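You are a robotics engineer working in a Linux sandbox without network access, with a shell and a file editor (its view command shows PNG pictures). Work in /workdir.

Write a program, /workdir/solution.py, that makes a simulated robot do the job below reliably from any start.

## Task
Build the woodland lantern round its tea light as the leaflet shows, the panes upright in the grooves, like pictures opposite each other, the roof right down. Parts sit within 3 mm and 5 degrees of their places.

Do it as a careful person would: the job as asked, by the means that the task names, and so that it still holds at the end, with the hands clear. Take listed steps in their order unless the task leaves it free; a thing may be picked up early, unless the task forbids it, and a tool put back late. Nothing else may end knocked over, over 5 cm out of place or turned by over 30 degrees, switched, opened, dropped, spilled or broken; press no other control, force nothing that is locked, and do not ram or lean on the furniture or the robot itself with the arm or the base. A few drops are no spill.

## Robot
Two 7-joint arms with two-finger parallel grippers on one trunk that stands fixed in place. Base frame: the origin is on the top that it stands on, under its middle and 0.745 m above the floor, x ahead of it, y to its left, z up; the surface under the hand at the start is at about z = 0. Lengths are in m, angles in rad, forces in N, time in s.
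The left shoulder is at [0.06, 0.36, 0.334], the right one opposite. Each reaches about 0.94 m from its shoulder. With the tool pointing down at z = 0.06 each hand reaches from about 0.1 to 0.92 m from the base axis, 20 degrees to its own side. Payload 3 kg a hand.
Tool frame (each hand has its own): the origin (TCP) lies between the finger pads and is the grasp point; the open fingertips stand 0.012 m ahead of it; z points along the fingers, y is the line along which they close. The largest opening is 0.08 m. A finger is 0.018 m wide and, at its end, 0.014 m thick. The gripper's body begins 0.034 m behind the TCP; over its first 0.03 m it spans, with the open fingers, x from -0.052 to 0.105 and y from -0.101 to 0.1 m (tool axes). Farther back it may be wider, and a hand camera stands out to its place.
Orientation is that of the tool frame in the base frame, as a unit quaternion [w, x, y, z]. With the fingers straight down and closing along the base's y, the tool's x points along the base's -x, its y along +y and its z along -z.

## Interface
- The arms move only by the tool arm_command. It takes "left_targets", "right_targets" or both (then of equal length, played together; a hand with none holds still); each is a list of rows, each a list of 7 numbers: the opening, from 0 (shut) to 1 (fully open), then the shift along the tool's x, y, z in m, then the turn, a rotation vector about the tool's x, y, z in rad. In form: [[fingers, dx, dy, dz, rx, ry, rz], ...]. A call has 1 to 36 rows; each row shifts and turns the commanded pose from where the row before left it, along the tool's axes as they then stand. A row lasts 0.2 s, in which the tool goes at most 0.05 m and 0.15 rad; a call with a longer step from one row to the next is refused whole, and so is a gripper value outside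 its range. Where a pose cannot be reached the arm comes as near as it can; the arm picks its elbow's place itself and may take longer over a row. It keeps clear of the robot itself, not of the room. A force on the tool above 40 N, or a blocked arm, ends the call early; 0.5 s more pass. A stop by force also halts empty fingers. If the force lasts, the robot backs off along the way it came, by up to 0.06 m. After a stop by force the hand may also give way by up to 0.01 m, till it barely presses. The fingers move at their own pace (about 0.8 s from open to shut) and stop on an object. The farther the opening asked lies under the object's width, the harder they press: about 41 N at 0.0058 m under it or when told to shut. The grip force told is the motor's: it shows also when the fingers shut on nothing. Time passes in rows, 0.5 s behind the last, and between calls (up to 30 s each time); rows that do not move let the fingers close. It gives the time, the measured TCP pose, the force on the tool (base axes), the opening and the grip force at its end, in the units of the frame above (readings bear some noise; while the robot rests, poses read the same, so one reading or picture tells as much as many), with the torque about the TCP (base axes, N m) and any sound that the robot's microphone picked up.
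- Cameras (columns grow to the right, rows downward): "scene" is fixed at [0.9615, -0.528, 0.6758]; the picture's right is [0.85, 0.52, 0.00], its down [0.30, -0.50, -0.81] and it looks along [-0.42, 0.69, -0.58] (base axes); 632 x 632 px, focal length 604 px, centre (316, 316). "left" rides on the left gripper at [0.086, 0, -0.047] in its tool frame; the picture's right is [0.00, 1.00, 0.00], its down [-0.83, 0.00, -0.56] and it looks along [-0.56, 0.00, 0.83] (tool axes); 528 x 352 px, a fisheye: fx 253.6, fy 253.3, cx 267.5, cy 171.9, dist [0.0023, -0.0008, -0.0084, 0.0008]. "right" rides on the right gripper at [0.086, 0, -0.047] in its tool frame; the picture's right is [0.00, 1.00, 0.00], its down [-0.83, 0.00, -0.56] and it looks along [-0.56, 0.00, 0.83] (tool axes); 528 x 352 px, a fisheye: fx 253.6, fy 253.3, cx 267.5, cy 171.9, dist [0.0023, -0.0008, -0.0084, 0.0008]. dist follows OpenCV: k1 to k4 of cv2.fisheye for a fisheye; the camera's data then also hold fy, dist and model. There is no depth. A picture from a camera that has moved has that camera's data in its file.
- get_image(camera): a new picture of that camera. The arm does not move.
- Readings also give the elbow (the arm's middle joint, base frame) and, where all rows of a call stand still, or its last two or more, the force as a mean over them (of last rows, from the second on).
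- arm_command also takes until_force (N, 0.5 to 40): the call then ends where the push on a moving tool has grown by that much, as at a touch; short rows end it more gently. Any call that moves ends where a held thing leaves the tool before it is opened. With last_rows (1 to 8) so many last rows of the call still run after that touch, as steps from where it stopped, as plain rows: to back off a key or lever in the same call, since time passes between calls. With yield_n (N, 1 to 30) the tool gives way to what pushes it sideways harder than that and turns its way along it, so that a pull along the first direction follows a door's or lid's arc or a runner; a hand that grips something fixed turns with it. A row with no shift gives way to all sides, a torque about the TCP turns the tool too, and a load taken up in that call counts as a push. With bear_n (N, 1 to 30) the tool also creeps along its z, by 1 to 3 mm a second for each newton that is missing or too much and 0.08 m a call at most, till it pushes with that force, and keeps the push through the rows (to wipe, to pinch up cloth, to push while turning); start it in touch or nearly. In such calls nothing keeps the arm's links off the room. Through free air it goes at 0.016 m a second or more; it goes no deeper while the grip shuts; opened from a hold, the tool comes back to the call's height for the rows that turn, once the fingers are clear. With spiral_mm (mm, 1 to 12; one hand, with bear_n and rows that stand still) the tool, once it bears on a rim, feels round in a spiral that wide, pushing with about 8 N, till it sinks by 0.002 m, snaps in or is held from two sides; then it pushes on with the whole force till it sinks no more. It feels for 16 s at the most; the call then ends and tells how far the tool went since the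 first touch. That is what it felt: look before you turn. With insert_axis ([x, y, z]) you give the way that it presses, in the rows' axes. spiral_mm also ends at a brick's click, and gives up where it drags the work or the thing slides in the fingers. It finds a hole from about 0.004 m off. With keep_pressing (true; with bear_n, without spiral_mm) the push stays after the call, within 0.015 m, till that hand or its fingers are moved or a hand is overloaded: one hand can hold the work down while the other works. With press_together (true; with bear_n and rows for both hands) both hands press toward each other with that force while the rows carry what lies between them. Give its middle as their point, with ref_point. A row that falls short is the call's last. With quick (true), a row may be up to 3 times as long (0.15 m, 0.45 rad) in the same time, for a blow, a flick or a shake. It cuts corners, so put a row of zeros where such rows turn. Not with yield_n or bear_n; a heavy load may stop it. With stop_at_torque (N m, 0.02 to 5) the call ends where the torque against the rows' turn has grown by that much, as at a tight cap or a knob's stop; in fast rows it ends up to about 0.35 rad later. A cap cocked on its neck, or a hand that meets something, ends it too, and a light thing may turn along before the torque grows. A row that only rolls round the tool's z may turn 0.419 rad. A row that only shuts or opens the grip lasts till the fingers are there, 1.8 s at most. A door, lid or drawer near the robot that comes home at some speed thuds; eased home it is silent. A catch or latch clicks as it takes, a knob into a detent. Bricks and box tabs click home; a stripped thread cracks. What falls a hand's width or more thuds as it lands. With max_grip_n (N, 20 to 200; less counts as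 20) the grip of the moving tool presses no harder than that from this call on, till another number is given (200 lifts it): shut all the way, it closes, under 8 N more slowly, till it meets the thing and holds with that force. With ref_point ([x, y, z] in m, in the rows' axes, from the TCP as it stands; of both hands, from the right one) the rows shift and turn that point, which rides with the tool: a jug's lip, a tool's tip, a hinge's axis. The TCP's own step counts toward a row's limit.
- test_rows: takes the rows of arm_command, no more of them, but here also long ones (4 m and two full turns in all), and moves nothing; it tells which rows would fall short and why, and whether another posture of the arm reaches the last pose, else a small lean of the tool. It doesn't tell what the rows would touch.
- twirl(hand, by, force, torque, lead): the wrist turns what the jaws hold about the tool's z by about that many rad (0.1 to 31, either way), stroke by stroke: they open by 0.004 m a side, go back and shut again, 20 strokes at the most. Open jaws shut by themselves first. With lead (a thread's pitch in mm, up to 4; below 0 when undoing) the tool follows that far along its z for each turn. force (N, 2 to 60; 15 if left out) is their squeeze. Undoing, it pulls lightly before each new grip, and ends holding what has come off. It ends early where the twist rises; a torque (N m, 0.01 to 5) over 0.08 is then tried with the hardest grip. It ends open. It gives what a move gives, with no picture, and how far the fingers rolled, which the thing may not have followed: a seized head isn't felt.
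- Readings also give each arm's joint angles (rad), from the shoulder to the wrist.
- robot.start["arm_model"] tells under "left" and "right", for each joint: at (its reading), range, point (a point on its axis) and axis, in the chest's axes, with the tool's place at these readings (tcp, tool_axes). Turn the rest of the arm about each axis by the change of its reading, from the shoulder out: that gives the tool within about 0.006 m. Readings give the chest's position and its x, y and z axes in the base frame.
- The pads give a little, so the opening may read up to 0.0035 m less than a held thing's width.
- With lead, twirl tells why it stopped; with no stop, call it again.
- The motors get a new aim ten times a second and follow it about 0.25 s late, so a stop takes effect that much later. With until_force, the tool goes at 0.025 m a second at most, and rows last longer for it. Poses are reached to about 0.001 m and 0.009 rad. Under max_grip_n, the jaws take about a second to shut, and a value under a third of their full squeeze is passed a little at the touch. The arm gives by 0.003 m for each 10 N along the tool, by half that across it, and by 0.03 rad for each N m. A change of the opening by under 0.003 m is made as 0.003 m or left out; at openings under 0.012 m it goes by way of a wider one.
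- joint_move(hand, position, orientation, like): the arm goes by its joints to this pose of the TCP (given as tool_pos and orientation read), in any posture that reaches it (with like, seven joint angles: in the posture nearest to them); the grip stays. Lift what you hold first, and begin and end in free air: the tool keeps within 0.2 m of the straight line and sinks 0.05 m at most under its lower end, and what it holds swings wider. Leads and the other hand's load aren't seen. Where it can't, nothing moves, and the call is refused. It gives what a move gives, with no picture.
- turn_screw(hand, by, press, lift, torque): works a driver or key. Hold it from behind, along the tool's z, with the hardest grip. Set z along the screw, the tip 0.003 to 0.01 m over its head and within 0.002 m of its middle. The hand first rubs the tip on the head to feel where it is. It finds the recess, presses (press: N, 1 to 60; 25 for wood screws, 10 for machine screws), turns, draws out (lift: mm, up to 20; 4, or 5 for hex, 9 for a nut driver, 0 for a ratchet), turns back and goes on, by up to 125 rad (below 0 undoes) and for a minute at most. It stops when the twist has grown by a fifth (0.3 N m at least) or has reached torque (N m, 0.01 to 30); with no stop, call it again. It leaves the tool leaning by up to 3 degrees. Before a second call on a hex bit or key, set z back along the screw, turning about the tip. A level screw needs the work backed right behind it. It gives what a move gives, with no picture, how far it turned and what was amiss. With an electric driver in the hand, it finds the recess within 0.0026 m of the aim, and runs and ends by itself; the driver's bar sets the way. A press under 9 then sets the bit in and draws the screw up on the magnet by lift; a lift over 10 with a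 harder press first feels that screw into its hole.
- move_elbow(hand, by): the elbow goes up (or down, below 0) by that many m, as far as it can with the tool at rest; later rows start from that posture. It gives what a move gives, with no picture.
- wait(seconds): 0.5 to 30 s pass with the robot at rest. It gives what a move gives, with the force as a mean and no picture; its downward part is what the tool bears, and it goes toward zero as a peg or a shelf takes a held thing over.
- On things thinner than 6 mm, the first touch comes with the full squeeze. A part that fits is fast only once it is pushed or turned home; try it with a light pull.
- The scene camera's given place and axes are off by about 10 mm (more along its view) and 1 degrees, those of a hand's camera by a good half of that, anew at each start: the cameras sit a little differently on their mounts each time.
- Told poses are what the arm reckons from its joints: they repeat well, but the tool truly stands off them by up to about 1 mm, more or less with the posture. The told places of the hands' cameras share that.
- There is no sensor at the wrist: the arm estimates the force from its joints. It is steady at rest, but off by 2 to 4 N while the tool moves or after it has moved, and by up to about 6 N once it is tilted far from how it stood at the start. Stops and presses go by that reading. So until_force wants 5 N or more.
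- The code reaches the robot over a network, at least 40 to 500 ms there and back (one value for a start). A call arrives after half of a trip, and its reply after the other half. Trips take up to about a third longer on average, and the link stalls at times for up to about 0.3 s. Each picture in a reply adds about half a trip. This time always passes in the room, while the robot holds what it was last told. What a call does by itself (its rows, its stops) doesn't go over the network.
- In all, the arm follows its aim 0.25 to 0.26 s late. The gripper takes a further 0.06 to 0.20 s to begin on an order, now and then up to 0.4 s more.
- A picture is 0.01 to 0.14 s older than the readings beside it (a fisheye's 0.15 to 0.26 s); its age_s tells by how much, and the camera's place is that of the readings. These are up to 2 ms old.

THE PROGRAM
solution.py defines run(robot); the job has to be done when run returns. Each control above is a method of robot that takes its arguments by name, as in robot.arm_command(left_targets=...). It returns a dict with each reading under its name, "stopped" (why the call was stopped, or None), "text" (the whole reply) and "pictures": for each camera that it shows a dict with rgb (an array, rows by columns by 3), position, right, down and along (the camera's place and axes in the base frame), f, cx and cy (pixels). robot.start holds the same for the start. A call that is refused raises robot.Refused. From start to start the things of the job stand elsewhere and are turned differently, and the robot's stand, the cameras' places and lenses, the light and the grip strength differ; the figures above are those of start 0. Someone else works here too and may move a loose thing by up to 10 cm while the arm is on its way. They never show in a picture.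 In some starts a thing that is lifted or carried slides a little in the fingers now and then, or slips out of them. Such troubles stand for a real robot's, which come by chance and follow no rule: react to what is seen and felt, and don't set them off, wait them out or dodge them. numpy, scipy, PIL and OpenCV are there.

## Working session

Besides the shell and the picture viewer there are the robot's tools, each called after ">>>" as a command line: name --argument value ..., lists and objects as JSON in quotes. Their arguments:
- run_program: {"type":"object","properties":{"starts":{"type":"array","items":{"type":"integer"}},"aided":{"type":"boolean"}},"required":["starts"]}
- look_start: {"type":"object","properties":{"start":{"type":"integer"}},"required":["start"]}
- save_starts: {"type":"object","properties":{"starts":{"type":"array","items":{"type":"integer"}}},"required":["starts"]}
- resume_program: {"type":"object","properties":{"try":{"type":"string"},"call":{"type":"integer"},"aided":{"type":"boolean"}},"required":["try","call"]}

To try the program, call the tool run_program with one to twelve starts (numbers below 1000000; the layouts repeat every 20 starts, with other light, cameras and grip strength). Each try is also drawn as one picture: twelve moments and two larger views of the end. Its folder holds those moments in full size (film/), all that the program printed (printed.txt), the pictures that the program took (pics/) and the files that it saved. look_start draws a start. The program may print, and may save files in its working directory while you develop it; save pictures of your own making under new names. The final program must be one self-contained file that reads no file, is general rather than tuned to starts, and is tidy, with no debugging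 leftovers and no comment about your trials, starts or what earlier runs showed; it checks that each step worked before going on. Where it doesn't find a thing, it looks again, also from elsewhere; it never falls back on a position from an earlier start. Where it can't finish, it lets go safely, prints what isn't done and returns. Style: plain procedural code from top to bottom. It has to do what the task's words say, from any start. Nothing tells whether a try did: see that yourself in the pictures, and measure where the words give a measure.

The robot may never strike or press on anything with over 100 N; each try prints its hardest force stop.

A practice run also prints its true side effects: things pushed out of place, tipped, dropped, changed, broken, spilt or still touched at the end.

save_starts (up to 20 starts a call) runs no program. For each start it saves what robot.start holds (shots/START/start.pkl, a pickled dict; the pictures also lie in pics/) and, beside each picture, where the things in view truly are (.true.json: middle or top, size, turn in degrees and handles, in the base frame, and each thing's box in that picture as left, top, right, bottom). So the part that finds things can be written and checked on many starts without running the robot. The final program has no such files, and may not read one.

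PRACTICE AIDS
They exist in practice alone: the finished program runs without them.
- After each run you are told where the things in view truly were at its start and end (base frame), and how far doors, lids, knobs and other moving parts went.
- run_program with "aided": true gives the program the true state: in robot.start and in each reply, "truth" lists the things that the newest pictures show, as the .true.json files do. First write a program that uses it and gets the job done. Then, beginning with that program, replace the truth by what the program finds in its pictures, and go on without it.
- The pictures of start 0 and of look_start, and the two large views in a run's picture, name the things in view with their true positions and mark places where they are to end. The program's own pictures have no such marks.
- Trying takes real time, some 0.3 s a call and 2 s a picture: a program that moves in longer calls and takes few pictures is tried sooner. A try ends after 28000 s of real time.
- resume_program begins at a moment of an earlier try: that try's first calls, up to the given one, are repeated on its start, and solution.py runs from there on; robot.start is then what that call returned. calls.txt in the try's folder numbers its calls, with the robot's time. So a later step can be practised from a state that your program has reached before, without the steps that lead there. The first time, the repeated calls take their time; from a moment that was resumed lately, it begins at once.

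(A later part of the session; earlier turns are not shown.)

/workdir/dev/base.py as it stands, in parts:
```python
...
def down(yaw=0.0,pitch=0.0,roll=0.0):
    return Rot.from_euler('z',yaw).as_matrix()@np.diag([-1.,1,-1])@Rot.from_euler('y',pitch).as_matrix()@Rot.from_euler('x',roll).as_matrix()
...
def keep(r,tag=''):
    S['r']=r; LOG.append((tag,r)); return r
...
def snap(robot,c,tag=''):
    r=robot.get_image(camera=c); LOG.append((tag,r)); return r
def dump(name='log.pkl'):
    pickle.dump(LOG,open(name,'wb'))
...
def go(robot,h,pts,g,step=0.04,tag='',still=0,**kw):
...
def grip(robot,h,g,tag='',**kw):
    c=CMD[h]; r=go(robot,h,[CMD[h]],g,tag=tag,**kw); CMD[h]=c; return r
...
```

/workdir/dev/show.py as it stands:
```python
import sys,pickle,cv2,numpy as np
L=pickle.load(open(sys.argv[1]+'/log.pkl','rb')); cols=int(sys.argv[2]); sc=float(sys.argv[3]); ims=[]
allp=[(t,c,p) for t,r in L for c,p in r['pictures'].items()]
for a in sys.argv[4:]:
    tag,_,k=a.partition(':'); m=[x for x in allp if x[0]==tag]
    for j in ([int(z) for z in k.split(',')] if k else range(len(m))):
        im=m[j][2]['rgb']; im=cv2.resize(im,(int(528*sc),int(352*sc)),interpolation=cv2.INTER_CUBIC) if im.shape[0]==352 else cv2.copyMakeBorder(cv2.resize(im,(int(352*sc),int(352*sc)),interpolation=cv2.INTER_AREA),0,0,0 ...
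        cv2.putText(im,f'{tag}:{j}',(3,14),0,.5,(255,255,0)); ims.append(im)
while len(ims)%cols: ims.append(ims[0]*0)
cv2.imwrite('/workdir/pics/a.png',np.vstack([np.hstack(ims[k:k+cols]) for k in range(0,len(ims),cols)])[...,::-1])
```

```bash
cd /workdir; ls runs; cat > dev/ev.py <<'EOF'
import sys,pickle,numpy as np
for d in sys.argv[1:]:
    print('==',d)
    for l in open(d+'/log.txt'):
        if 'TRUE' in l:
            tag=l.split()[1]; e=np.array(l.split('exp')[1].replace('[','').replace(']','').split(),float)
            tilt=int(l.split(']')[1].split()[1])
            if np.abs(e).max()>2.6 or tilt>1: print(l.strip()[:130])
        elif 'LOST' in l or ('[' in l and l.strip().endswith(']') and 'as much as was asked' not in l): print(l.strip()[:330])
EOF
python3 dev/ev.py runs/007_start{1,4,6,7,8} | cut -c1-300 | awk '/^==/{n=0} n++<22'
```

```text
002_start1
003_start0
004_start0
005_start0
006_start0
007_start1
007_start2
007_start3
007_start4
007_start5
007_start6
007_start7
007_start8
== runs/007_start1
TRUE fir_in [0.53, 0.05, 0.155] 90.0 3 rel [  0.2  -1.  -28.5] exp [ 0.  0. 85.]
TRUE fir_back [0.529, 0.049, 0.162] 90.0 2 rel [  0.1   0.  -28.2] exp [-1. -1.  1.]
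TRUE fir_in [0.53, 0.048, 0.154] 90.0 5 rel [  0.3  -2.2 -27.8] exp [ 0. -2. 84.]
TRUE fir_back [0.53, 0.049, 0.163] 90.0 5 rel [ -0.2  -1.6 -28.1] exp [ 0. -1.  2.]
TRUE fir_in [0.532, 0.036, 0.128] 89.0 45 rel [  0.5 -19.4 -18.4] exp [  2. -14.  58.]
TRUE fir_back [0.53, 0.032, 0.168] 90.0 43 rel [  0.4 -18.5 -18.3] exp [  0. -18.   7.]
TRUE fir_in [0.53, 0.052, 0.109] 90.0 43 rel [ -0.1 -18.3 -18.4] exp [ 0.  2. 39.]
TRUE fir_back [0.529, 0.05, 0.172] 90.0 43 rel [  0.  -18.7 -17.9] exp [-1.  0. 11.]
TRUE fir_up [0.506, 0.042, 0.053] 10.0 90 rel [ -22.7   -6.9 -166.4] exp [-24.  -8. -17.]
TRUE toa_in [0.489, 0.09, 0.156] 0.0 1 rel [  0.6   0.  -27.4] exp [-1.  0. 86.]
TRUE toa_in [0.489, 0.091, 0.155] 0.0 2 rel [ -0.2   0.3 -27.7] exp [-1.  1. 85.]
TRUE toa_back [0.489, 0.089, 0.163] 0.0 2 rel [  0.6   0.1 -26.9] exp [-1. -1.  2.]
TRUE toa_in [0.49, 0.091, 0.155] 0.0 2 rel [ -0.5   0.4 -27. ] exp [ 0.  1. 85.]
TRUE toa_back [0.489, 0.09, 0.163] 0.0 2 rel [ -0.2  -0.5 -27.6] exp [-1.  0.  2.]
TRUE toa_in [0.49, 0.091, 0.155] 0.0 2 rel [ -0.5   0.2 -27.4] exp [ 0.  1. 85.]
TRUE toa_back [0.49, 0.091, 0.162] 0.0 2 rel [ -0.6   0.1 -27.6] exp [0. 1. 1.]
toa_up r at [489.4  89.7 219.5] e [-0.6 -0.3  0. ] [-2  0  0] F [1.3, -0.4, -1.1] op 0.0201 0.1 ['heard: thud, thud']
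TRUE toa_up [0.51, -0.115, 0.05] 90.0 0 rel [  20.6 -204.7 -169.5] exp [  20. -205.  -20.]
TRUE toa_in [0.489, 0.01, 0.156] 0.0 4 rel [ -2.1   0.2 -27.1] exp [-1. -0. 86.]
TRUE toa_back [0.488, 0.01, 0.163] 0.0 4 rel [ -1.8  -0.1 -27.3] exp [-2. -0.  2.]
TRUE toa_in [0.478, 0.011, 0.109] 0.0 40 rel [-15.9   0.4 -18.1] exp [-12.   1.  39.]
== runs/007_start4
== runs/007_start6
TRUE post_lift [0.459, 0.338, 0.067] 90.0 1 rel [ -0.3  -0.5 -58. ] exp [ -1.   0. -22.]
TRUE post_high [0.58, 0.141, 0.156] 90.0 1 rel [  0.6   0.4 -58.5] exp [ -0.   1. -22.]
TRUE post_pre [0.58, 0.14, 0.065] 90.0 1 rel [  0.4  -0.6 -57.3] exp [ -0.   0. -19.]
TRUE fir_in [0.58, 0.101, 0.155] 90.0 0 rel [  0.2  -0.1 -29.6] exp [-0.  1. 85.]
== runs/007_start7
TRUE toa_in [0.51, 0.012, 0.132] 0.0 42 rel [ 16.8  -0.3 -17.1] exp [20.  2. 62.]
TRUE toa_back [0.505, 0.01, 0.168] 0.0 38 rel [ 15.6  -0.3 -18.1] exp [15. -0.  7.]
TRUE toa_in [0.496, 0.013, 0.129] 0.0 43 rel [ 19.2   0.  -16.1] exp [ 6.  3. 59.]
TRUE toa_back [0.493, 0.011, 0.171] 0.0 40 rel [ 18.1   0.4 -16.6] exp [ 3.  1. 10.]
TRUE toa_in [0.495, 0.011, 0.129] 0.0 44 rel [ 21.1   0.3 -15.4] exp [ 5.  1. 59.]
TRUE toa_back [0.492, 0.01, 0.172] 0.0 42 rel [ 20.5   0.4 -15.9] exp [ 2. -0. 11.]
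TRUE toa_in [0.493, 0.013, 0.131] 0.0 45 rel [ 21.5   0.3 -14.5] exp [ 3.  3. 61.]
TRUE toa_back [0.491, 0.009, 0.172] 0.0 42 rel [ 21.2  -0.2 -15.6] exp [ 1. -1. 11.]
TRUE toa_up [0.495, 0.01, 0.134] 3.0 52 rel [  4.1   0.4 -81.2] exp [ 5. -0. 64.]
roof_high l at [489.3  50.6 197.8] e [-0.7  0.6 -2.2] [0 2 4] F [0.3, -0.1, -1.5] op 0.0213 20.1 ['heard: thud']
TRUE roof_in [0.492, 0.047, 0.139] 0.0 4 rel [  2.4  -1.1 -17. ] exp [ 2. -3.  5.]
TRUE roof_back [0.488, 0.05, 0.141] 0.0 2 rel [  1.6   0.  -17.1] exp [-2.  0. -7.]
TRUE roof_in [0.493, 0.047, 0.139] 0.0 4 rel [  1.6  -1.8 -16.9] exp [ 3. -3.  5.]
TRUE roof_back [0.491, 0.05, 0.141] 0.0 2 rel [  2.1  -0.1 -17.2] exp [ 1.  0. -7.]
TRUE roof_in [0.493, 0.047, 0.139] 0.0 4 rel [  2.6  -1.8 -16.8] exp [ 3. -3.  5.]
TRUE roof_back [0.49, 0.049, 0.141] 0.0 2 rel [  2.1  -0.3 -17.5] exp [ 0. -1. -7.]
TRUE roof_in [0.493, 0.048, 0.139] 0.0 4 rel [  1.9  -1.7 -16.8] exp [ 3. -2.  5.]
TRUE roof_back [0.489, 0.05, 0.142] 0.0 2 rel [  1.3  -1.1 -17. ] exp [-1.  0. -6.]
TRUE roof_up [0.49, 0.052, 0.139] 0.0 4 rel [  2.    1.3 -41.3] exp [0. 2. 5.]
== runs/007_start8
```

```bash
cd /workdir; for s in 1 2 3 4 5 6 7 8; do echo "== $s"; grep "_grip\|_lift \|_high " runs/007_start$s/log.txt | grep -v TRUE | sed 's/ at .* op /:/' | tr '\n' ';' | sed 's/_grip/G/g; s/_lift/L/g; s/_high/H/g; s/ [lr]:/:/g' | cut -c1-700; echo; done; echo; grep -A3 "^tea" runs/007_start4/log.txt | head -20 | cut -c1-200; echo; grep -n "post" runs/007_start6/log.txt | sed -n 38,50p | cut -c1-200
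```

```text
== 1
teaG:0.0357 26.2 ;teaL:0.0357 26.0 ;teaH:0.0357 25.6 ;postG:0.016 25.7 ;postL:0.016 26.0 ;postH:0.016 25.8 ;postG:0.016 25.4 ;postL:0.016 26.5 ;postH:0.016 26.3 ;postG:0.016 26.2 ;postL:0.016 25.8 ;postH:0.016 26.3 ;postG:0.016 26.1 ;postL:0.016 26.4 ;postH:0.016 25.9 ;firG:0.003 26.7 ;firL:0.003 25.8 ;firH:0.003 25.4 ;firG:0.003 26.3 ;firL:0.003 25.9 ;firH:0.003 26.3 ;toaG:0.003 26.1 ;toaL:0.003 26.3 ;toaH:0.003 26.4 ;toaG:0.003 25.4 ;toaL:0.003 25.8 ;toaH:0.003 26.4 ;roofG:0.0209 26.1 ;roofL:0.0209 26.2 ;roofH:0.0209 25.7 ;

== 2
teaG:0.0364 21.2 ;teaL:0.0364 21.3 ;teaH:0.0364 21.0 ;postG:0.0161 21.1 ;postL:0.0161 20.7 ;postH:0.0161 20.9 ;postG:0.0161 20.7 ;postL:0.0161 21.0 ;postH:0.0161 20.8 ;postG:0.0161 21.2 ;postL:0.0161 21.1 ;postH:0.0161 21.5 ;postG:0.0161 20.9 ;postL:0.0161 20.6 ;postH:0.0161 21.5 ;firG:0.0031 20.7 ;firL:0.0031 20.9 ;firH:0.0031 20.6 ;firG:0.0031 21.2 ;firL:0.0031 21.3 ;firH:0.0031 20.7 ;toaG:0.0031 21.0 ;toaL:0.0031 20.8 ;toaH:0.0031 20.8 ;toaG:0.0031 21.0 ;toaL:0.0031 21.3 ;toaH:0.0031 20.5 ;roofG:0.0211 21.3 ;roofL:0.0211 21.1 ;roofH:0.0211 21.0 ;

== 3
teaG:0.0363 30.7 ;teaL:0.0363 30.8 ;teaH:0.0363 31.2 ;postG:0.016 30.7 ;postL:0.016 30.8 ;postH:0.016 31.0 ;postG:0.016 30.8 ;postL:0.016 30.9 ;postH:0.016 30.6 ;postG:0.016 31.1 ;postL:0.016 30.9 ;postH:0.016 30.6 ;postG:0.016 31.3 ;postL:0.016 31.2 ;postH:0.016 30.9 ;firG:0.0031 31.4 ;firL:0.0031 30.7 ;firH:0.0031 30.6 ;firG:0.0031 31.3 ;firL:0.0031 31.7 ;firH:0.0031 31.2 ;toaG:0.0031 31.4 ;toaL:0.0031 30.8 ;toaH:0.0031 30.8 ;toaG:0.0031 31.3 ;toaL:0.0031 30.8 ;toaH:0.0031 30.4 ;roofG:0.0211 31.1 ;roofL:0.0211 30.8 ;roofH:0.0211 31.1 ;

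== 4
teaG:0.0336 35.3 ;teaL:0.0336 35.3 ;teaH:0.0336 35.7 ;postG:0.016 39.0 ;postL:0.016 40.0 ;postH:0.016 39.2 ;postG:0.016 39.3 ;postL:0.016 39.2 ;postH:0.016 38.8 ;postG:0.016 38.5 ;postL:0.016 38.6 ;postH:0.016 38.9 ;postG:0.016 38.8 ;postL:0.016 39.3 ;postH:0.016 39.3 ;firG:0.0031 39.0 ;firL:0.0031 38.7 ;firH:0.0031 38.7 ;firG:0.0031 39.2 ;firL:0.0031 39.1 ;firH:0.0031 39.1 ;toaG:0.0031 39.4 ;toaL:0.0031 38.5 ;toaH:0.0031 39.5 ;toaG:0.0031 38.8 ;toaL:0.0031 39.0 ;toaH:0.0031 38.8 ;roofG:0.0207 39.2 ;roofL:0.0207 38.6 ;roofH:0.0207 39.4 ;

== 5
teaG:0.0343 34.5 ;teaL:0.0339 34.6 ;teaH:0.0339 34.7 ;postG:0.0161 37.4 ;postL:0.0161 37.9 ;postH:0.0161 38.4 ;postG:0.0161 38.4 ;postL:0.0161 38.2 ;postH:0.0161 38.1 ;postG:0.0161 38.5 ;postL:0.0161 38.1 ;postH:0.0161 38.2 ;postG:0.0161 37.5 ;postL:0.0161 37.5 ;postH:0.0161 37.6 ;firG:0.0032 37.5 ;firL:0.0032 37.6 ;firH:0.0032 37.5 ;firG:0.0032 38.0 ;firL:0.0032 37.4 ;firH:0.0032 38.6 ;toaG:0.0032 37.6 ;toaL:0.0032 37.5 ;toaH:0.0032 37.7 ;toaG:0.0032 38.4 ;toaL:0.0032 38.4 ;toaH:0.0032 37.5 ;roofG:0.0206 37.9 ;roofL:0.0206 37.9 ;roofH:0.0206 38.4 ;

== 6
teaG:0.0361 45.0 ;teaL:0.0361 45.2 ;teaH:0.0361 44.9 ;postG:0.0161 44.7 ;postL:0.0161 44.4 ;postH:0.0161 44.8 ;postG:0.0161 45.1 ;postL:0.0161 44.8 ;postH:0.0161 44.5 ;postG:0.0161 45.0 ;postL:0.015 45.2 ;postH:0.015 44.9 ;postG:0.0161 45.0 ;postL:0.0161 45.0 ;postH:0.0161 45.3 ;firG:0.0031 46.0 ;firL:0.0031 44.6 ;firH:0.0031 45.4 ;firG:0.0031 44.6 ;firL:0.0031 45.2 ;firH:0.0031 45.2 ;toaG:0.0031 45.4 ;toaL:0.0031 44.9 ;toaH:0.0031 44.4 ;toaG:0.0031 44.3 ;toaL:0.0031 45.2 ;toaH:0.0031 44.8 ;roofG:0.0209 44.7 ;roofL:0.0209 45.4 ;roofH:0.0209 45.1 ;

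== 7
teaG:0.0361 20.2 ;teaL:0.0361 20.2 ;teaH:0.0361 19.9 ;postG:0.016 20.0 ;postL:0.016 19.7 ;postH:0.016 20.5 ;postG:0.016 19.9 ;postL:0.016 20.3 ;postH:0.016 20.1 ;postG:0.016 19.5 ;postL:0.016 19.9 ;postH:0.016 19.5 ;postG:0.016 19.9 ;postL:0.016 19.8 ;postH:0.016 19.8 ;firG:0.003 20.3 ;firL:0.003 20.1 ;firH:0.003 20.3 ;firG:0.003 20.3 ;firL:0.003 19.3 ;firH:0.003 20.4 ;toaG:0.003 19.8 ;toaL:0.003 19.9 ;toaH:0.003 20.2 ;toaG:0.003 19.8 ;toaL:0.003 19.8 ;toaH:0.003 19.8 ;roofG:0.0213 20.0 ;roofL:0.0213 20.0 ;roofH:0.0213 20.1 ['heard: thud'];

== 8
teaG:0.0347 43.0 ;teaL:0.0343 43.2 ;teaH:0.0343 42.8 ;postG:0.0161 42.8 ;postL:0.0161 42.9 ;postH:0.0161 43.3 ;postG:0.0161 42.4 ;postL:0.0161 43.5 ;postH:0.0161 42.6 ;postG:0.0161 42.9 ;postL:0.0161 43.3 ;postH:0.0161 43.0 ;postG:0.0161 43.5 ;postL:0.0161 43.4 ;postH:0.0161 42.5 ;firG:0.0032 42.7 ;firL:0.0032 42.9 ;firH:0.0032 43.0 ;firG:0.0032 43.0 ;firL:0.0032 42.9 ;firH:0.0032 43.0 ;toaG:0.0032 42.9 ;toaL:0.0032 42.9 ;toaH:0.0032 42.7 ;toaG:0.0032 42.9 ;toaL:0.0032 43.4 ;toaH:0.0032 43.0 ;roofG:0.021 43.0 ;roofL:0.021 42.5 ;roofH:0.021 42.6 ;


tea_over l at [664.7 185.9 139.9] e [-0.3 -0.1 -0.1] [2 2 0] F [0.4, 0.3, -0.7] op 0.0599 0.0 
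   TRUE tea_over [0.665, 0.186, 0.028] -130.0 0 rel [ 3.000e-01  1.000e-01 -1.119e+02] exp [0. 0. 0.]
tea_at l at [665.3 185.4  29.9] e [ 0.3 -0.6 -0.1] [0 0 0] F [0.8, 0.5, 1.0] op 0.0599 0.0 
   TRUE tea_at [0.665, 0.186, 0.028] -130.0 0 rel [-0.3  0.6 -1.9] exp [0. 0. 0.]
tea_grip l at [664.6 185.8  29.9] e [-0.4 -0.2 -0.1] [0 0 0] F [0.6, 0.3, 1.0] op 0.0336 35.3 
tea_lift l at [665.  185.7  60.3] e [ 0.  -0.3  0.3] [0 0 0] F [0.9, 0.5, -1.3] op 0.0336 35.3 
   TRUE tea_lift [0.665, 0.185, 0.058] -130.0 0 rel [ 0.  -0.7 -2.3] exp [ 0. -1.  0.]
tea_high l at [ 4.897e+02 -3.000e-01  8.050e+01] e [-0.3 -0.3  0.5] [ 0 -2  0] F [0.7, 0.2, 0.0] op 0.0336 35.7 
   TRUE tea_high [0.49, -0.001, 0.078] -130.0 0 rel [ 0.3 -0.7 -2.5] exp [ 0. -1.  0.]
tea_pre l at [ 4.898e+02 -4.000e-01  5.530e+01] e [-0.2 -0.4  0.3] [ 0 -2  0] F [0.2, 0.6, 1.7] op 0.0336 35.4 
   TRUE tea_pre [0.49, 0.0, 0.052] -130.0 0 rel [ 0.2  0.4 -3.3] exp [ 0.  0. -1.]
tea_fix l at [ 4.899e+02 -4.000e-01  5.500e+01] e [-0.1 -0.4  0. ] [0 0 0] F [0.1, 0.1, 1.5] op 0.0336 35.0 
tea_in l at [490.1  -0.6  43. ] e [ 0.1 -0.6  2. ] [ 0 -2  0] F [0.4, 0.3, 4.8] op 0.0336 35.5 
   TRUE tea_in [0.49, -0.001, 0.041] -130.0 0 rel [-0.1 -0.4 -2. ] exp [ 0. -1.  0.]
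tea_open l at [490.2  -0.6  41.4] e [ 0.1  0.  -1.6] [0 0 0] F [1.8, -0.7, 2.7] op 0.0507 0.1 
tea_up l at [489.6   0.7 147.4] e [-0.4  0.7 -2.6] [ 0 -2  0] F [0.9, 0.1, 0.1] op 0.0507 0.0 
   TRUE tea_up [0.49, -0.001, 0.041] -130.0 0 rel [   0.4   -1.7 -106.4] exp [ 0. -1.  0.]
post_over l at [409.7 147.1 138.2] e [-0.3  1.1 -1.8] [-4 -4  0] F [1.1, -0.3, 0.1] op 0.0316 0.1 
   TRUE post_over [0.41, 0.146, 0.059] 90.0 0 rel [  0.3  -1.1 -79.2] exp [0. 0. 0.]

56:   TRUE post_at [0.46, 0.338, 0.059] 90.0 0 rel [  0.1  -0.7 -36.3] exp [0. 0. 0.]
57:post_grip l at [459.8 338.6  95.4] e [-0.2  0.6 -0.6] [0 0 0] F [0.1, -1.0, 1.6] op 0.0161 45.0 
58:post_lift l at [459.3 338.5 125. ] e [-0.7  0.5 -1. ] [ 0 -2 -2] F [-2.1, 0.8, 2.0] op 0.015 45.2 
59:   TRUE post_lift [0.459, 0.338, 0.067] 90.0 1 rel [ -0.3  -0.5 -58. ] exp [ -1.   0. -22.]
60:post_high l at [579.4 140.6 214.5] e [-0.6  0.6 -0.5] [ 0  0 -2] F [-1.0, -0.5, 1.0] op 0.015 44.9 
61:   TRUE post_high [0.58, 0.141, 0.156] 90.0 1 rel [  0.6   0.4 -58.5] exp [ -0.   1. -22.]
62:post_pre l at [579.6 140.6 122.3] e [-0.4  0.6  1.3] [ 0 -4  0] F [0.3, -0.7, 5.1] op 0.015 44.6 
63:   TRUE post_pre [0.58, 0.14, 0.065] 90.0 1 rel [  0.4  -0.6 -57.3] exp [ -0.   0. -19.]
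64:post_fix l at [579.6 140.6 122.3] e [-0.4  0.6  1.3] [ 0 -4 -2] F [0.4, -0.8, 4.9] op 0.015 44.8 
65:post_in l at [580.3 140.8 122.5] e [ 0.3  0.8 22.5] [0 0 0] F [-1.4, -0.8, 3.6] op 0.015 44.8 ["stopped in row 3 (left hand): the force on the tool changed by as much as was asked; the commanded po
66:   TRUE post_in [0.58, 0.141, 0.065] 90.0 1 rel [ -0.3   0.2 -57.5] exp [-0.  1.  0.]
67:post_open l at [579.3 140.3 122.3] e [-1.  -0.5 -0.2] [0 0 0] F [-0.3, 0.2, 2.0] op 0.0271 0.0 
68:post_up l at [579.4 139.4 151.3] e [-0.6 -0.6 -1. ] [0 0 0] F [0.4, 0.7, 1.2] op 0.0271 0.0 
```

```bash
cd /workdir; cat dev/base.py > solution.py; cat >> solution.py <<'EOF'
def run(robot):
    sys.stdout=open('log.txt','w')
    try: job(robot)
    finally: dump(); sys.stdout.flush()
def job(robot):
    keep(robot.start,'start')
    V=lambda p,z:np.array([p[0],p[1],z]); D=down(); G=down(np.pi/2)
    go(robot,'right',[([0.5,-0.3,0.3],D)],1,tag='park')
    h='left'
    # post tops from straight above and close
    for k,(x,z) in enumerate([(.496,.125),(.47,.125),(.44,.125)]):
        go(robot,h,[([x,.242,.2],D),([x,.242,z],D)],1,still=2); snap(robot,h,'top')
    # side view of the posts, tea light and roof
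    go(robot,h,[([.44,.242,.2],D),([.60,.159,.15],down(0,-.5)),([.635,.159,.05],down(0,-.5))],1,still=2); snap(robot,h,'teaside')
    go(robot,h,[([.635,.159,.15],down(0,-.5))],1)
    y=np.radians(161-180); c=np.array([.555,.374,0]); d=np.array([np.cos(y),np.sin(y),0])
    go(robot,h,[(V(c-.03*d,.2),down(y,-.5)),(V(c-.03*d,.14),down(y,-.5))],1,still=2); snap(robot,h,'roofside')
    go(robot,h,[(V(c,.25),D),([.55,.35,.3],D)],1)
    # lift a pane and show it to the left camera
    h='right'; P=[.51,-.115]
    go(robot,h,[(V(P,.14),G)],.3); go(robot,h,[(V(P,.079),G)],.3,step=.02); grip(robot,h,0)
    go(robot,h,[(V(P,.2),G),([.55,.0,.30],D)],0,still=2); snap(robot,h,'held')
    go(robot,'left',[([.55,.25,.25],down(-np.pi/2,-.7)),([.55,.06,.2],down(-np.pi/2,-.9))],1,still=2); snap(robot,'left','paneface')
    go(robot,'left',[([.55,.25,.25],down(-np.pi/2,-.7)),([.55,.35,.3],D)],1)
    go(robot,h,[(V(P,.2),G),(V(P,.1),G),(V(P,.08),G)],0,step=.02); grip(robot,h,.3); go(robot,h,[(V(P,.2),G)],.3)
    # lift a post and show it to the right camera
    h='left'; P=[.41,.196]
    go(robot,'right',[([.55,-.35,.3],D)],1)
    go(robot,h,[(V(P,.2),D),(V(P,.14),D)],.4); go(robot,h,[(V(P,.096),D)],.4,step=.02); grip(robot,h,0)
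    go(robot,h,[(V(P,.22),D),([.55,.05,.30],D)],0,still=2); snap(robot,h,'held')
    go(robot,'right',[([.55,-.2,.25],down(np.pi/2,-.7)),([.55,-.01,.19],down(np.pi/2,-.9))],1,still=2); snap(robot,'right','postface')
EOF
```

```text
(no output)
```

>>> run_program --starts '[0]' --aided true

```text
start 0: the program ran to its end; ended at 63 s after 32 calls; force stops 0; side effects: wl post1 is still touched; picture: runs/008_start0/film.png
truly, at the start (base frame, m): electric tea light middle [0.667, 0.159, 0.028], turned 166.0 degrees; grooved post middle [0.41, 0.196, 0.059], turned 90.0 degrees; grooved post middle [0.41, 0.242, 0.059], turned 90.0 degrees; grooved post middle [0.41, 0.288, 0.059], turned 90.0 degrees; grooved post middle [0.41, 0.334, 0.059], turned 90.0 degrees; fir pane middle [0.415, -0.115, 0.05], turned 90.0 degrees; toadstool pane middle [0.415, -0.22, 0.05], turned 90.0 degrees; toadstool pane middle [0.51, -0.115, 0.05], turned 90.0 degrees; fir pane middle [0.51, -0.22, 0.05], turned 90.0 degrees; lantern roof middle [0.555, 0.374, 0.036], turned 161.0 degrees; lantern foot middle [0.49, 0.05, 0.019], turned 90.0 degrees; lantern kit board middle [0.525, 0.05, 0.012], turned 90.0 degrees; lantern leaflet middle [0.231, 0.014, 0.133], turned 87.0 degrees
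truly, at the end (base frame, m): electric tea light middle [0.667, 0.159, 0.028], turned 166.0 degrees; grooved post middle [0.55, 0.05, 0.263], turned 90.0 degrees; grooved post middle [0.41, 0.242, 0.059], turned 90.0 degrees; grooved post middle [0.41, 0.288, 0.059], turned 90.0 degrees; grooved post middle [0.41, 0.334, 0.059], turned 90.0 degrees; fir pane middle [0.415, -0.115, 0.05], turned 90.0 degrees; toadstool pane middle [0.415, -0.22, 0.05], turned 90.0 degrees; toadstool pane middle [0.506, -0.116, 0.05], turned 90.0 degrees; fir pane middle [0.51, -0.22, 0.05], turned 90.0 degrees; lantern roof middle [0.555, 0.374, 0.036], turned 161.0 degrees; lantern foot middle [0.49, 0.05, 0.019], turned 90.0 degrees; lantern kit board middle [0.525, 0.05, 0.012], turned 90.0 degrees; lantern leaflet middle [0.231, 0.014, 0.133], turned 87.0 degrees
```

```bash
cd /workdir; python3 dev/show.py runs/008_start0 3 1.2 top:0,1 teaside roofside paneface postface
```

```text
(no output)
```

View /workdir/pics/a.png

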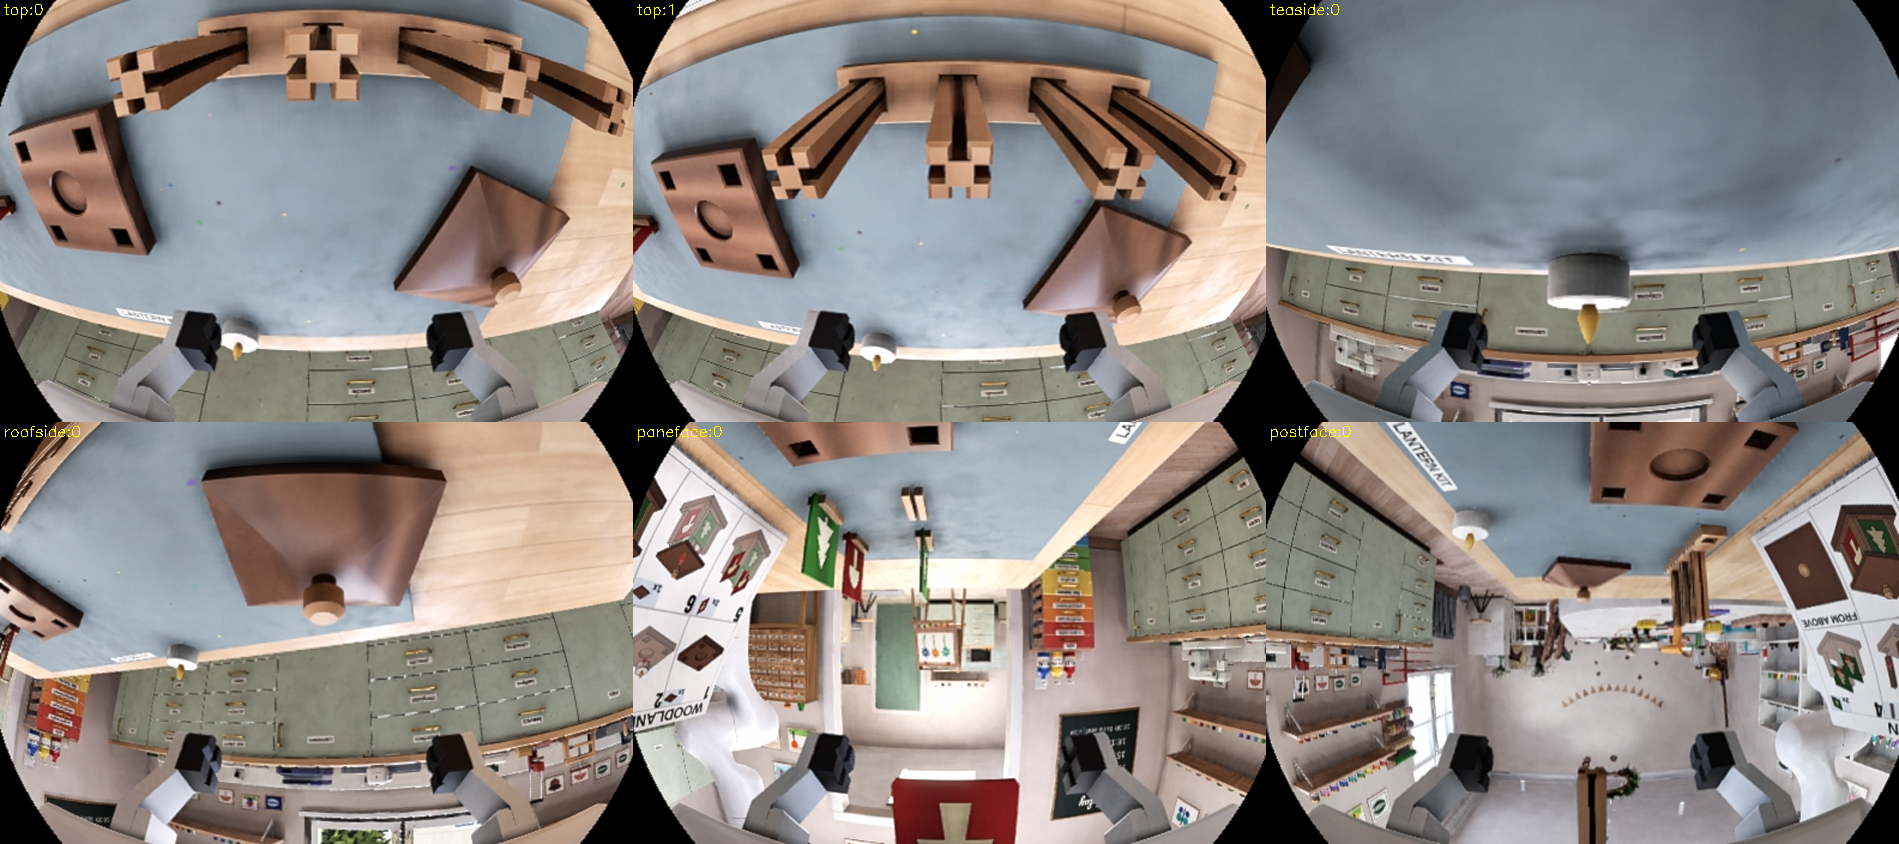

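```bash
cd /workdir; ls; ls dev runs; cat dev/base.py; cat dev/vis0.py
```

```text
dev
pics
runs
shots
solution.py
start0
dev:
base.py
ev.py
mont.py
show.py
t1.py
t2.py
t3.py
t4.py
vis0.py

runs:
002_start1
003_start0
004_start0
005_start0
006_start0
007_start1
007_start2
007_start3
007_start4
007_start5
007_start6
007_start7
007_start8
008_start0
import numpy as np, time, pickle, os, sys
from scipy.spatial.transform import Rotation as Rot
S={}
def quat_R(q): return Rot.from_quat([q[1],q[2],q[3],q[0]]).as_matrix()
def down(yaw=0.0,pitch=0.0,roll=0.0):
    return Rot.from_euler('z',yaw).as_matrix()@np.diag([-1.,1,-1])@Rot.from_euler('y',pitch).as_matrix()@Rot.from_euler('x',roll).as_matrix()
def pose(h):
    r=S['r']; return np.array(r[h+'_tool_pos']),quat_R(r[h+'_orientation'])
def rows_to(p0,R0,p1,R1,g,step=0.04,turn=0.12):
    rv=Rot.from_matrix(R0.T@R1).as_rotvec(); d=np.array(p1)-p0
    n=int(max(1,np.ceil(np.linalg.norm(d)/step),np.ceil(np.linalg.norm(rv)/turn)))
    rows=[]
    for i in range(n):
        R=R0@Rot.from_rotvec(rv*i/n).as_matrix()
        rows.append([float(g)]+list(map(float,R.T@d/n))+list(map(float,rv/n)))
    return rows
LOG=[]
def keep(r,tag=''):
    S['r']=r; LOG.append((tag,r)); return r
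def move(robot,h,p,R,g,step=0.04,tag='',still=0,**kw):
    p0,R0=pose(h)
    rows=rows_to(p0,R0,p,R,g,step)+[[float(g),0,0,0,0,0,0]]*still
    t=time.time()
    r=keep(robot.arm_command(**{h+'_targets':rows},**kw),tag)
    p1,R1=pose(h)
    print(tag,h,'n',len(rows),'err mm',np.round((p1-p)*1e3,2),'rot mrad',np.round(Rot.from_matrix(R1@R.T).as_rotvec()*1e3,1),'F',r[h+'_ft_force'],'T',r[h+'_ft_torque'],'open',r[h+'_opening'],r[h+'_grasp_force'],'stop',r['stopped'],'pics',list(r['pictures']),'clk',r['clock'],'rt %.1f'%(time.time()-t))
    return r
def snap(robot,c,tag=''):
    r=robot.get_image(camera=c); LOG.append((tag,r)); return r
def dump(name='log.pkl'):
    pickle.dump(LOG,open(name,'wb'))
CMD={}
def sync(h): CMD[h]=pose(h)
def go(robot,h,pts,g,step=0.04,tag='',still=0,**kw):
    if h not in CMD: sync(h)
    rows=[]; p0,R0=CMD[h]
    for p,R in pts:
        p=np.array(p,float); rows+=rows_to(p0,R0,p,R,g,step); p0,R0=p,R
    rows+=[[float(g),0,0,0,0,0,0]]*still
    while rows:
        r=keep(robot.arm_command(**{h+'_targets':rows[:36]},**kw),tag); rows=rows[36:]
        if r['stopped']: break
    CMD[h]=(p0,R0); p1,R1=pose(h)
    if r['stopped'] or kw: sync(h)
    extra=[l for l in r['text'].split('\n') if not l.startswith(('left','right','chest','clock'))]
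    print(tag,h[0],'at',np.round(p1*1e3,1),'e',np.round((p1-p0)*1e3,1),np.round(Rot.from_matrix(R1@R0.T).as_rotvec()*1e3).astype(int),'F',r[h+'_ft_force'],'op',r[h+'_opening'],r[h+'_grasp_force'],extra if extra else '')
    return r
def grip(robot,h,g,tag='',**kw):
    c=CMD[h]; r=go(robot,h,[CMD[h]],g,tag=tag,**kw); CMD[h]=c; return r
def tell(r,name,near):
    for t in r['truth']:
        if name in t['name'] and np.linalg.norm(np.array(t['centre'])[:2]-near[:2])<0.03: print('   TRUE',t)
import numpy as np, cv2, pickle
from scipy.spatial.transform import Rotation as Rot
np.set_printoptions(precision=3,suppress=True,linewidth=200)
def rot(v): return Rot.from_rotvec(v).as_matrix()
def quat_R(q): return Rot.from_quat([q[1],q[2],q[3],q[0]]).as_matrix()
def mkview(pic,r=None,h=None):
    R=np.array([pic['right'],pic['down'],pic['along']]).T
    U,_,Vt=np.linalg.svd(R); R=U@Vt
    v=dict(img=cv2.GaussianBlur(pic['rgb'].astype(np.float32),(0,0),0.6),rgb=pic['rgb'],p=np.array(pic['position']),R=R,f=np.array([pic['f'],pic.get('fy',pic['f'])]),c=np.array([pic['cx'],pic['cy']]),dist=pic.get('dist'))
    if r is not None and h!='scene':
        v['tp']=np.array(r[h+'_tool_pos']); v['tR']=quat_R(r[h+'_orientation']); v['open']=r[h+'_opening']; v['r']=r
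    v['h']=h
    return v
def load(path):
    L=pickle.load(open(path,'rb')); out=[]
    for tag,r in L:
        if 'clock' in r: last=r
        for h,p in r['pictures'].items():
            v=mkview(p,last,h); v['tag']=tag; v['truth']=r.get('truth'); out.append(v)
    return out
def campose(v,m): return v['p']+v['R']@m[:3], v['R']@rot(m[3:6])
def proj(v,cam,P):
    Q=(P-cam[0])@cam[1]
    if v['dist'] is None: return Q[:,:2]/Q[:,2:]*v['f']+v['c']
    r=np.hypot(Q[:,0],Q[:,1])+1e-12; t=np.arctan2(r,Q[:,2]); k=v['dist']; t2=t*t
    td=t*(1+t2*(k[0]+t2*(k[1]+t2*(k[2]+t2*k[3]))))
    return Q[:,:2]*(td/r)[:,None]*v['f']+v['c']
def hits(img,uv,n,rad,want):
    s=np.arange(-rad-1,rad+1.01,0.5); t=np.stack([-n[:,1],n[:,0]],1)
    prof=0
    for k in (-1,0,1):
        X=(uv+k*t)[:,None,:]+n[:,None,:]*s[None,:,None]
        prof=prof+cv2.remap(img,X[...,0].astype(np.float32),X[...,1].astype(np.float32),cv2.INTER_CUBIC,borderMode=cv2.BORDER_REPLICATE)/3
    g=prof[:,2:]-prof[:,:-2]; s=s[1:-1]
    sc=np.where(np.abs(want).sum(1)[:,None]>0,np.einsum('nsc,nc->ns',g,want),np.linalg.norm(g,axis=2))
    pk=(sc[:,1:-1]>=sc[:,:-2])&(sc[:,1:-1]>sc[:,2:])
    val=np.where(pk,sc[:,1:-1],0)*np.exp(-0.5*(s[1:-1]/(rad*0.8))**2)
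    i=val.argmax(1)+1; a=np.arange(len(i))
    y0,y1,y2=sc[a,i-1],sc[a,i],sc[a,i+1]
    d=0.5*(y0-y2)/np.minimum(y0-2*y1+y2,-1e-6)
    return s[i]+0.5*np.clip(d,-1,1),np.where(val.max(1)>0,y1,0)
def seg(a,b,n,trim=0.1):
    a=np.array(a,float);b=np.array(b,float); t=np.linspace(trim,1-trim,n)[:,None]
    return a+(b-a)*t, np.tile((b-a)/np.linalg.norm(b-a),(n,1))
def fit(build,x,sig,radii,thr=4,draw=None,px=0.3):
    x0=np.array(x,float); x=x0.copy(); sig=np.array(sig,float)
    for rad in radii:
        B=build(x); obs=[]
        for v,cam,P,T,W in B:
            uv=proj(v,cam,P); t=proj(v,cam,P+T*1e-4)-uv; t/=np.linalg.norm(t,axis=1)[:,None]+1e-12
            n=np.stack([-t[:,1],t[:,0]],1)
            d,st=hits(v['img'],uv,n,rad,W)
            H,Wd=v['img'].shape[:2]
            ok=(st>thr)&(uv[:,0]>3)&(uv[:,0]<Wd-4)&(uv[:,1]>3)&(uv[:,1]<H-4)
            obs.append((uv+n*d[:,None],n,ok))
        res=lambda x:np.concatenate([(((proj(v,cam,P)-q)*n).sum(1))[ok] for (v,cam,P,T,W),(q,n,ok) in zip(build(x),obs)])
        r=res(x); J=np.stack([(res(x+np.eye(len(x))[i]*1e-6)-r)/1e-6 for i in range(len(x))],1)
        dx=np.zeros(len(x))
        for it in range(8):
            e=r+J@dx; c=max(0.35,rad*0.5*0.75**it); w=1/(1+(e/c)**2)/px**2
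            A=J.T@(J*w[:,None])+np.diag(1/sig**2); dx=-np.linalg.solve(A,J.T@(w*r)+(x-x0)/sig**2)
        x=x+dx
    e=res(x)
    if draw:
        ims=[]
        for (v,cam,P,T,W),(q,n,ok) in zip(build(x),obs):
            Z=3; im=cv2.resize(v['rgb'],None,fx=Z,fy=Z,interpolation=cv2.INTER_CUBIC); uv=proj(v,cam,P); ee=((uv-q)*n).sum(1)
            for a,b,o in zip(uv,ee,ok):
                if np.abs(a).max()<2000: cv2.circle(im,tuple(np.round((a+.5)*Z-.5).astype(int)),1,(0,255,0) if o and abs(b)<.5 else (255,0,0) if o else (0,0,255),-1)
            ims.append(im)
        draw.append(ims)
    return x,dict(med=np.median(np.abs(e)),n=len(e),sd=np.sqrt(np.diag(np.linalg.inv(A))),e=e,obs=obs)
from scipy.spatial import ConvexHull
def solid(pts):
    pts=np.array(pts,float); h=ConvexHull(pts); E=[]
    for i,(s,nb) in enumerate(zip(h.simplices,h.neighbors)):
        for k,j in enumerate(nb):
            if j>i and h.equations[i,:3]@h.equations[j,:3]<0.9999:
                a,b=np.delete(s,k); 
                if np.cross(h.equations[i,:3],h.equations[j,:3])@(pts[b]-pts[a])<0: a,b=b,a
                E.append((pts[a],pts[b],h.equations[i],h.equations[j]))
    return dict(E=E,planes=np.unique(h.equations.round(7),axis=0),pts=pts)
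def bevelbox(hx,hy,z0,z1,b):
    return [(sx*(hx-d),sy*(hy-d),z) for sx in(-1,1) for sy in(-1,1) for z,d in((z0,b),(z0+b,0),(z1-b,0),(z1,b))]
def outline(S,eye,step=0.005,minlen=0.004):
    P=[];T=[];e=np.append(eye,1)
    for a,b,f1,f2 in S['E']:
        s1,s2=f1@e>0,f2@e>0; L=np.linalg.norm(b-a)
        if s1!=s2 and L>minlen:
            if s2:a,b=b,a
            n=max(1,int(L/step)); p,t=seg(a,b,n,0.5/n);P.append(p);T.append(t)
    return np.concatenate(P),np.concatenate(T)
def square(c,h,z,n,want):
    P=[];T=[]
    q=[(-1,-1),(1,-1),(1,1),(-1,1)]
    for i in range(4):
        a,b=q[i],q[(i+1)%4]
        p,t=seg((c[0]+a[0]*h,c[1]+a[1]*h,z),(c[0]+b[0]*h,c[1]+b[1]*h,z),n,0.15 if n<10 else .05);P.append(p);T.append(t)
    P=np.concatenate(P);return P,np.concatenate(T),np.tile(want,(len(P),1))
def sheet(ims,out,cols=3,crop=None,scale=1):
    if crop: ims=[i[crop[1]:crop[3],crop[0]:crop[2]] for i in ims]
    ims=[cv2.resize(i,None,fx=scale,fy=scale,interpolation=cv2.INTER_AREA) for i in ims]
    while len(ims)%cols: ims.append(ims[0]*0)
    cv2.imwrite(out,np.vstack([np.hstack(ims[k:k+cols]) for k in range(0,len(ims),cols)])[...,::-1])
```

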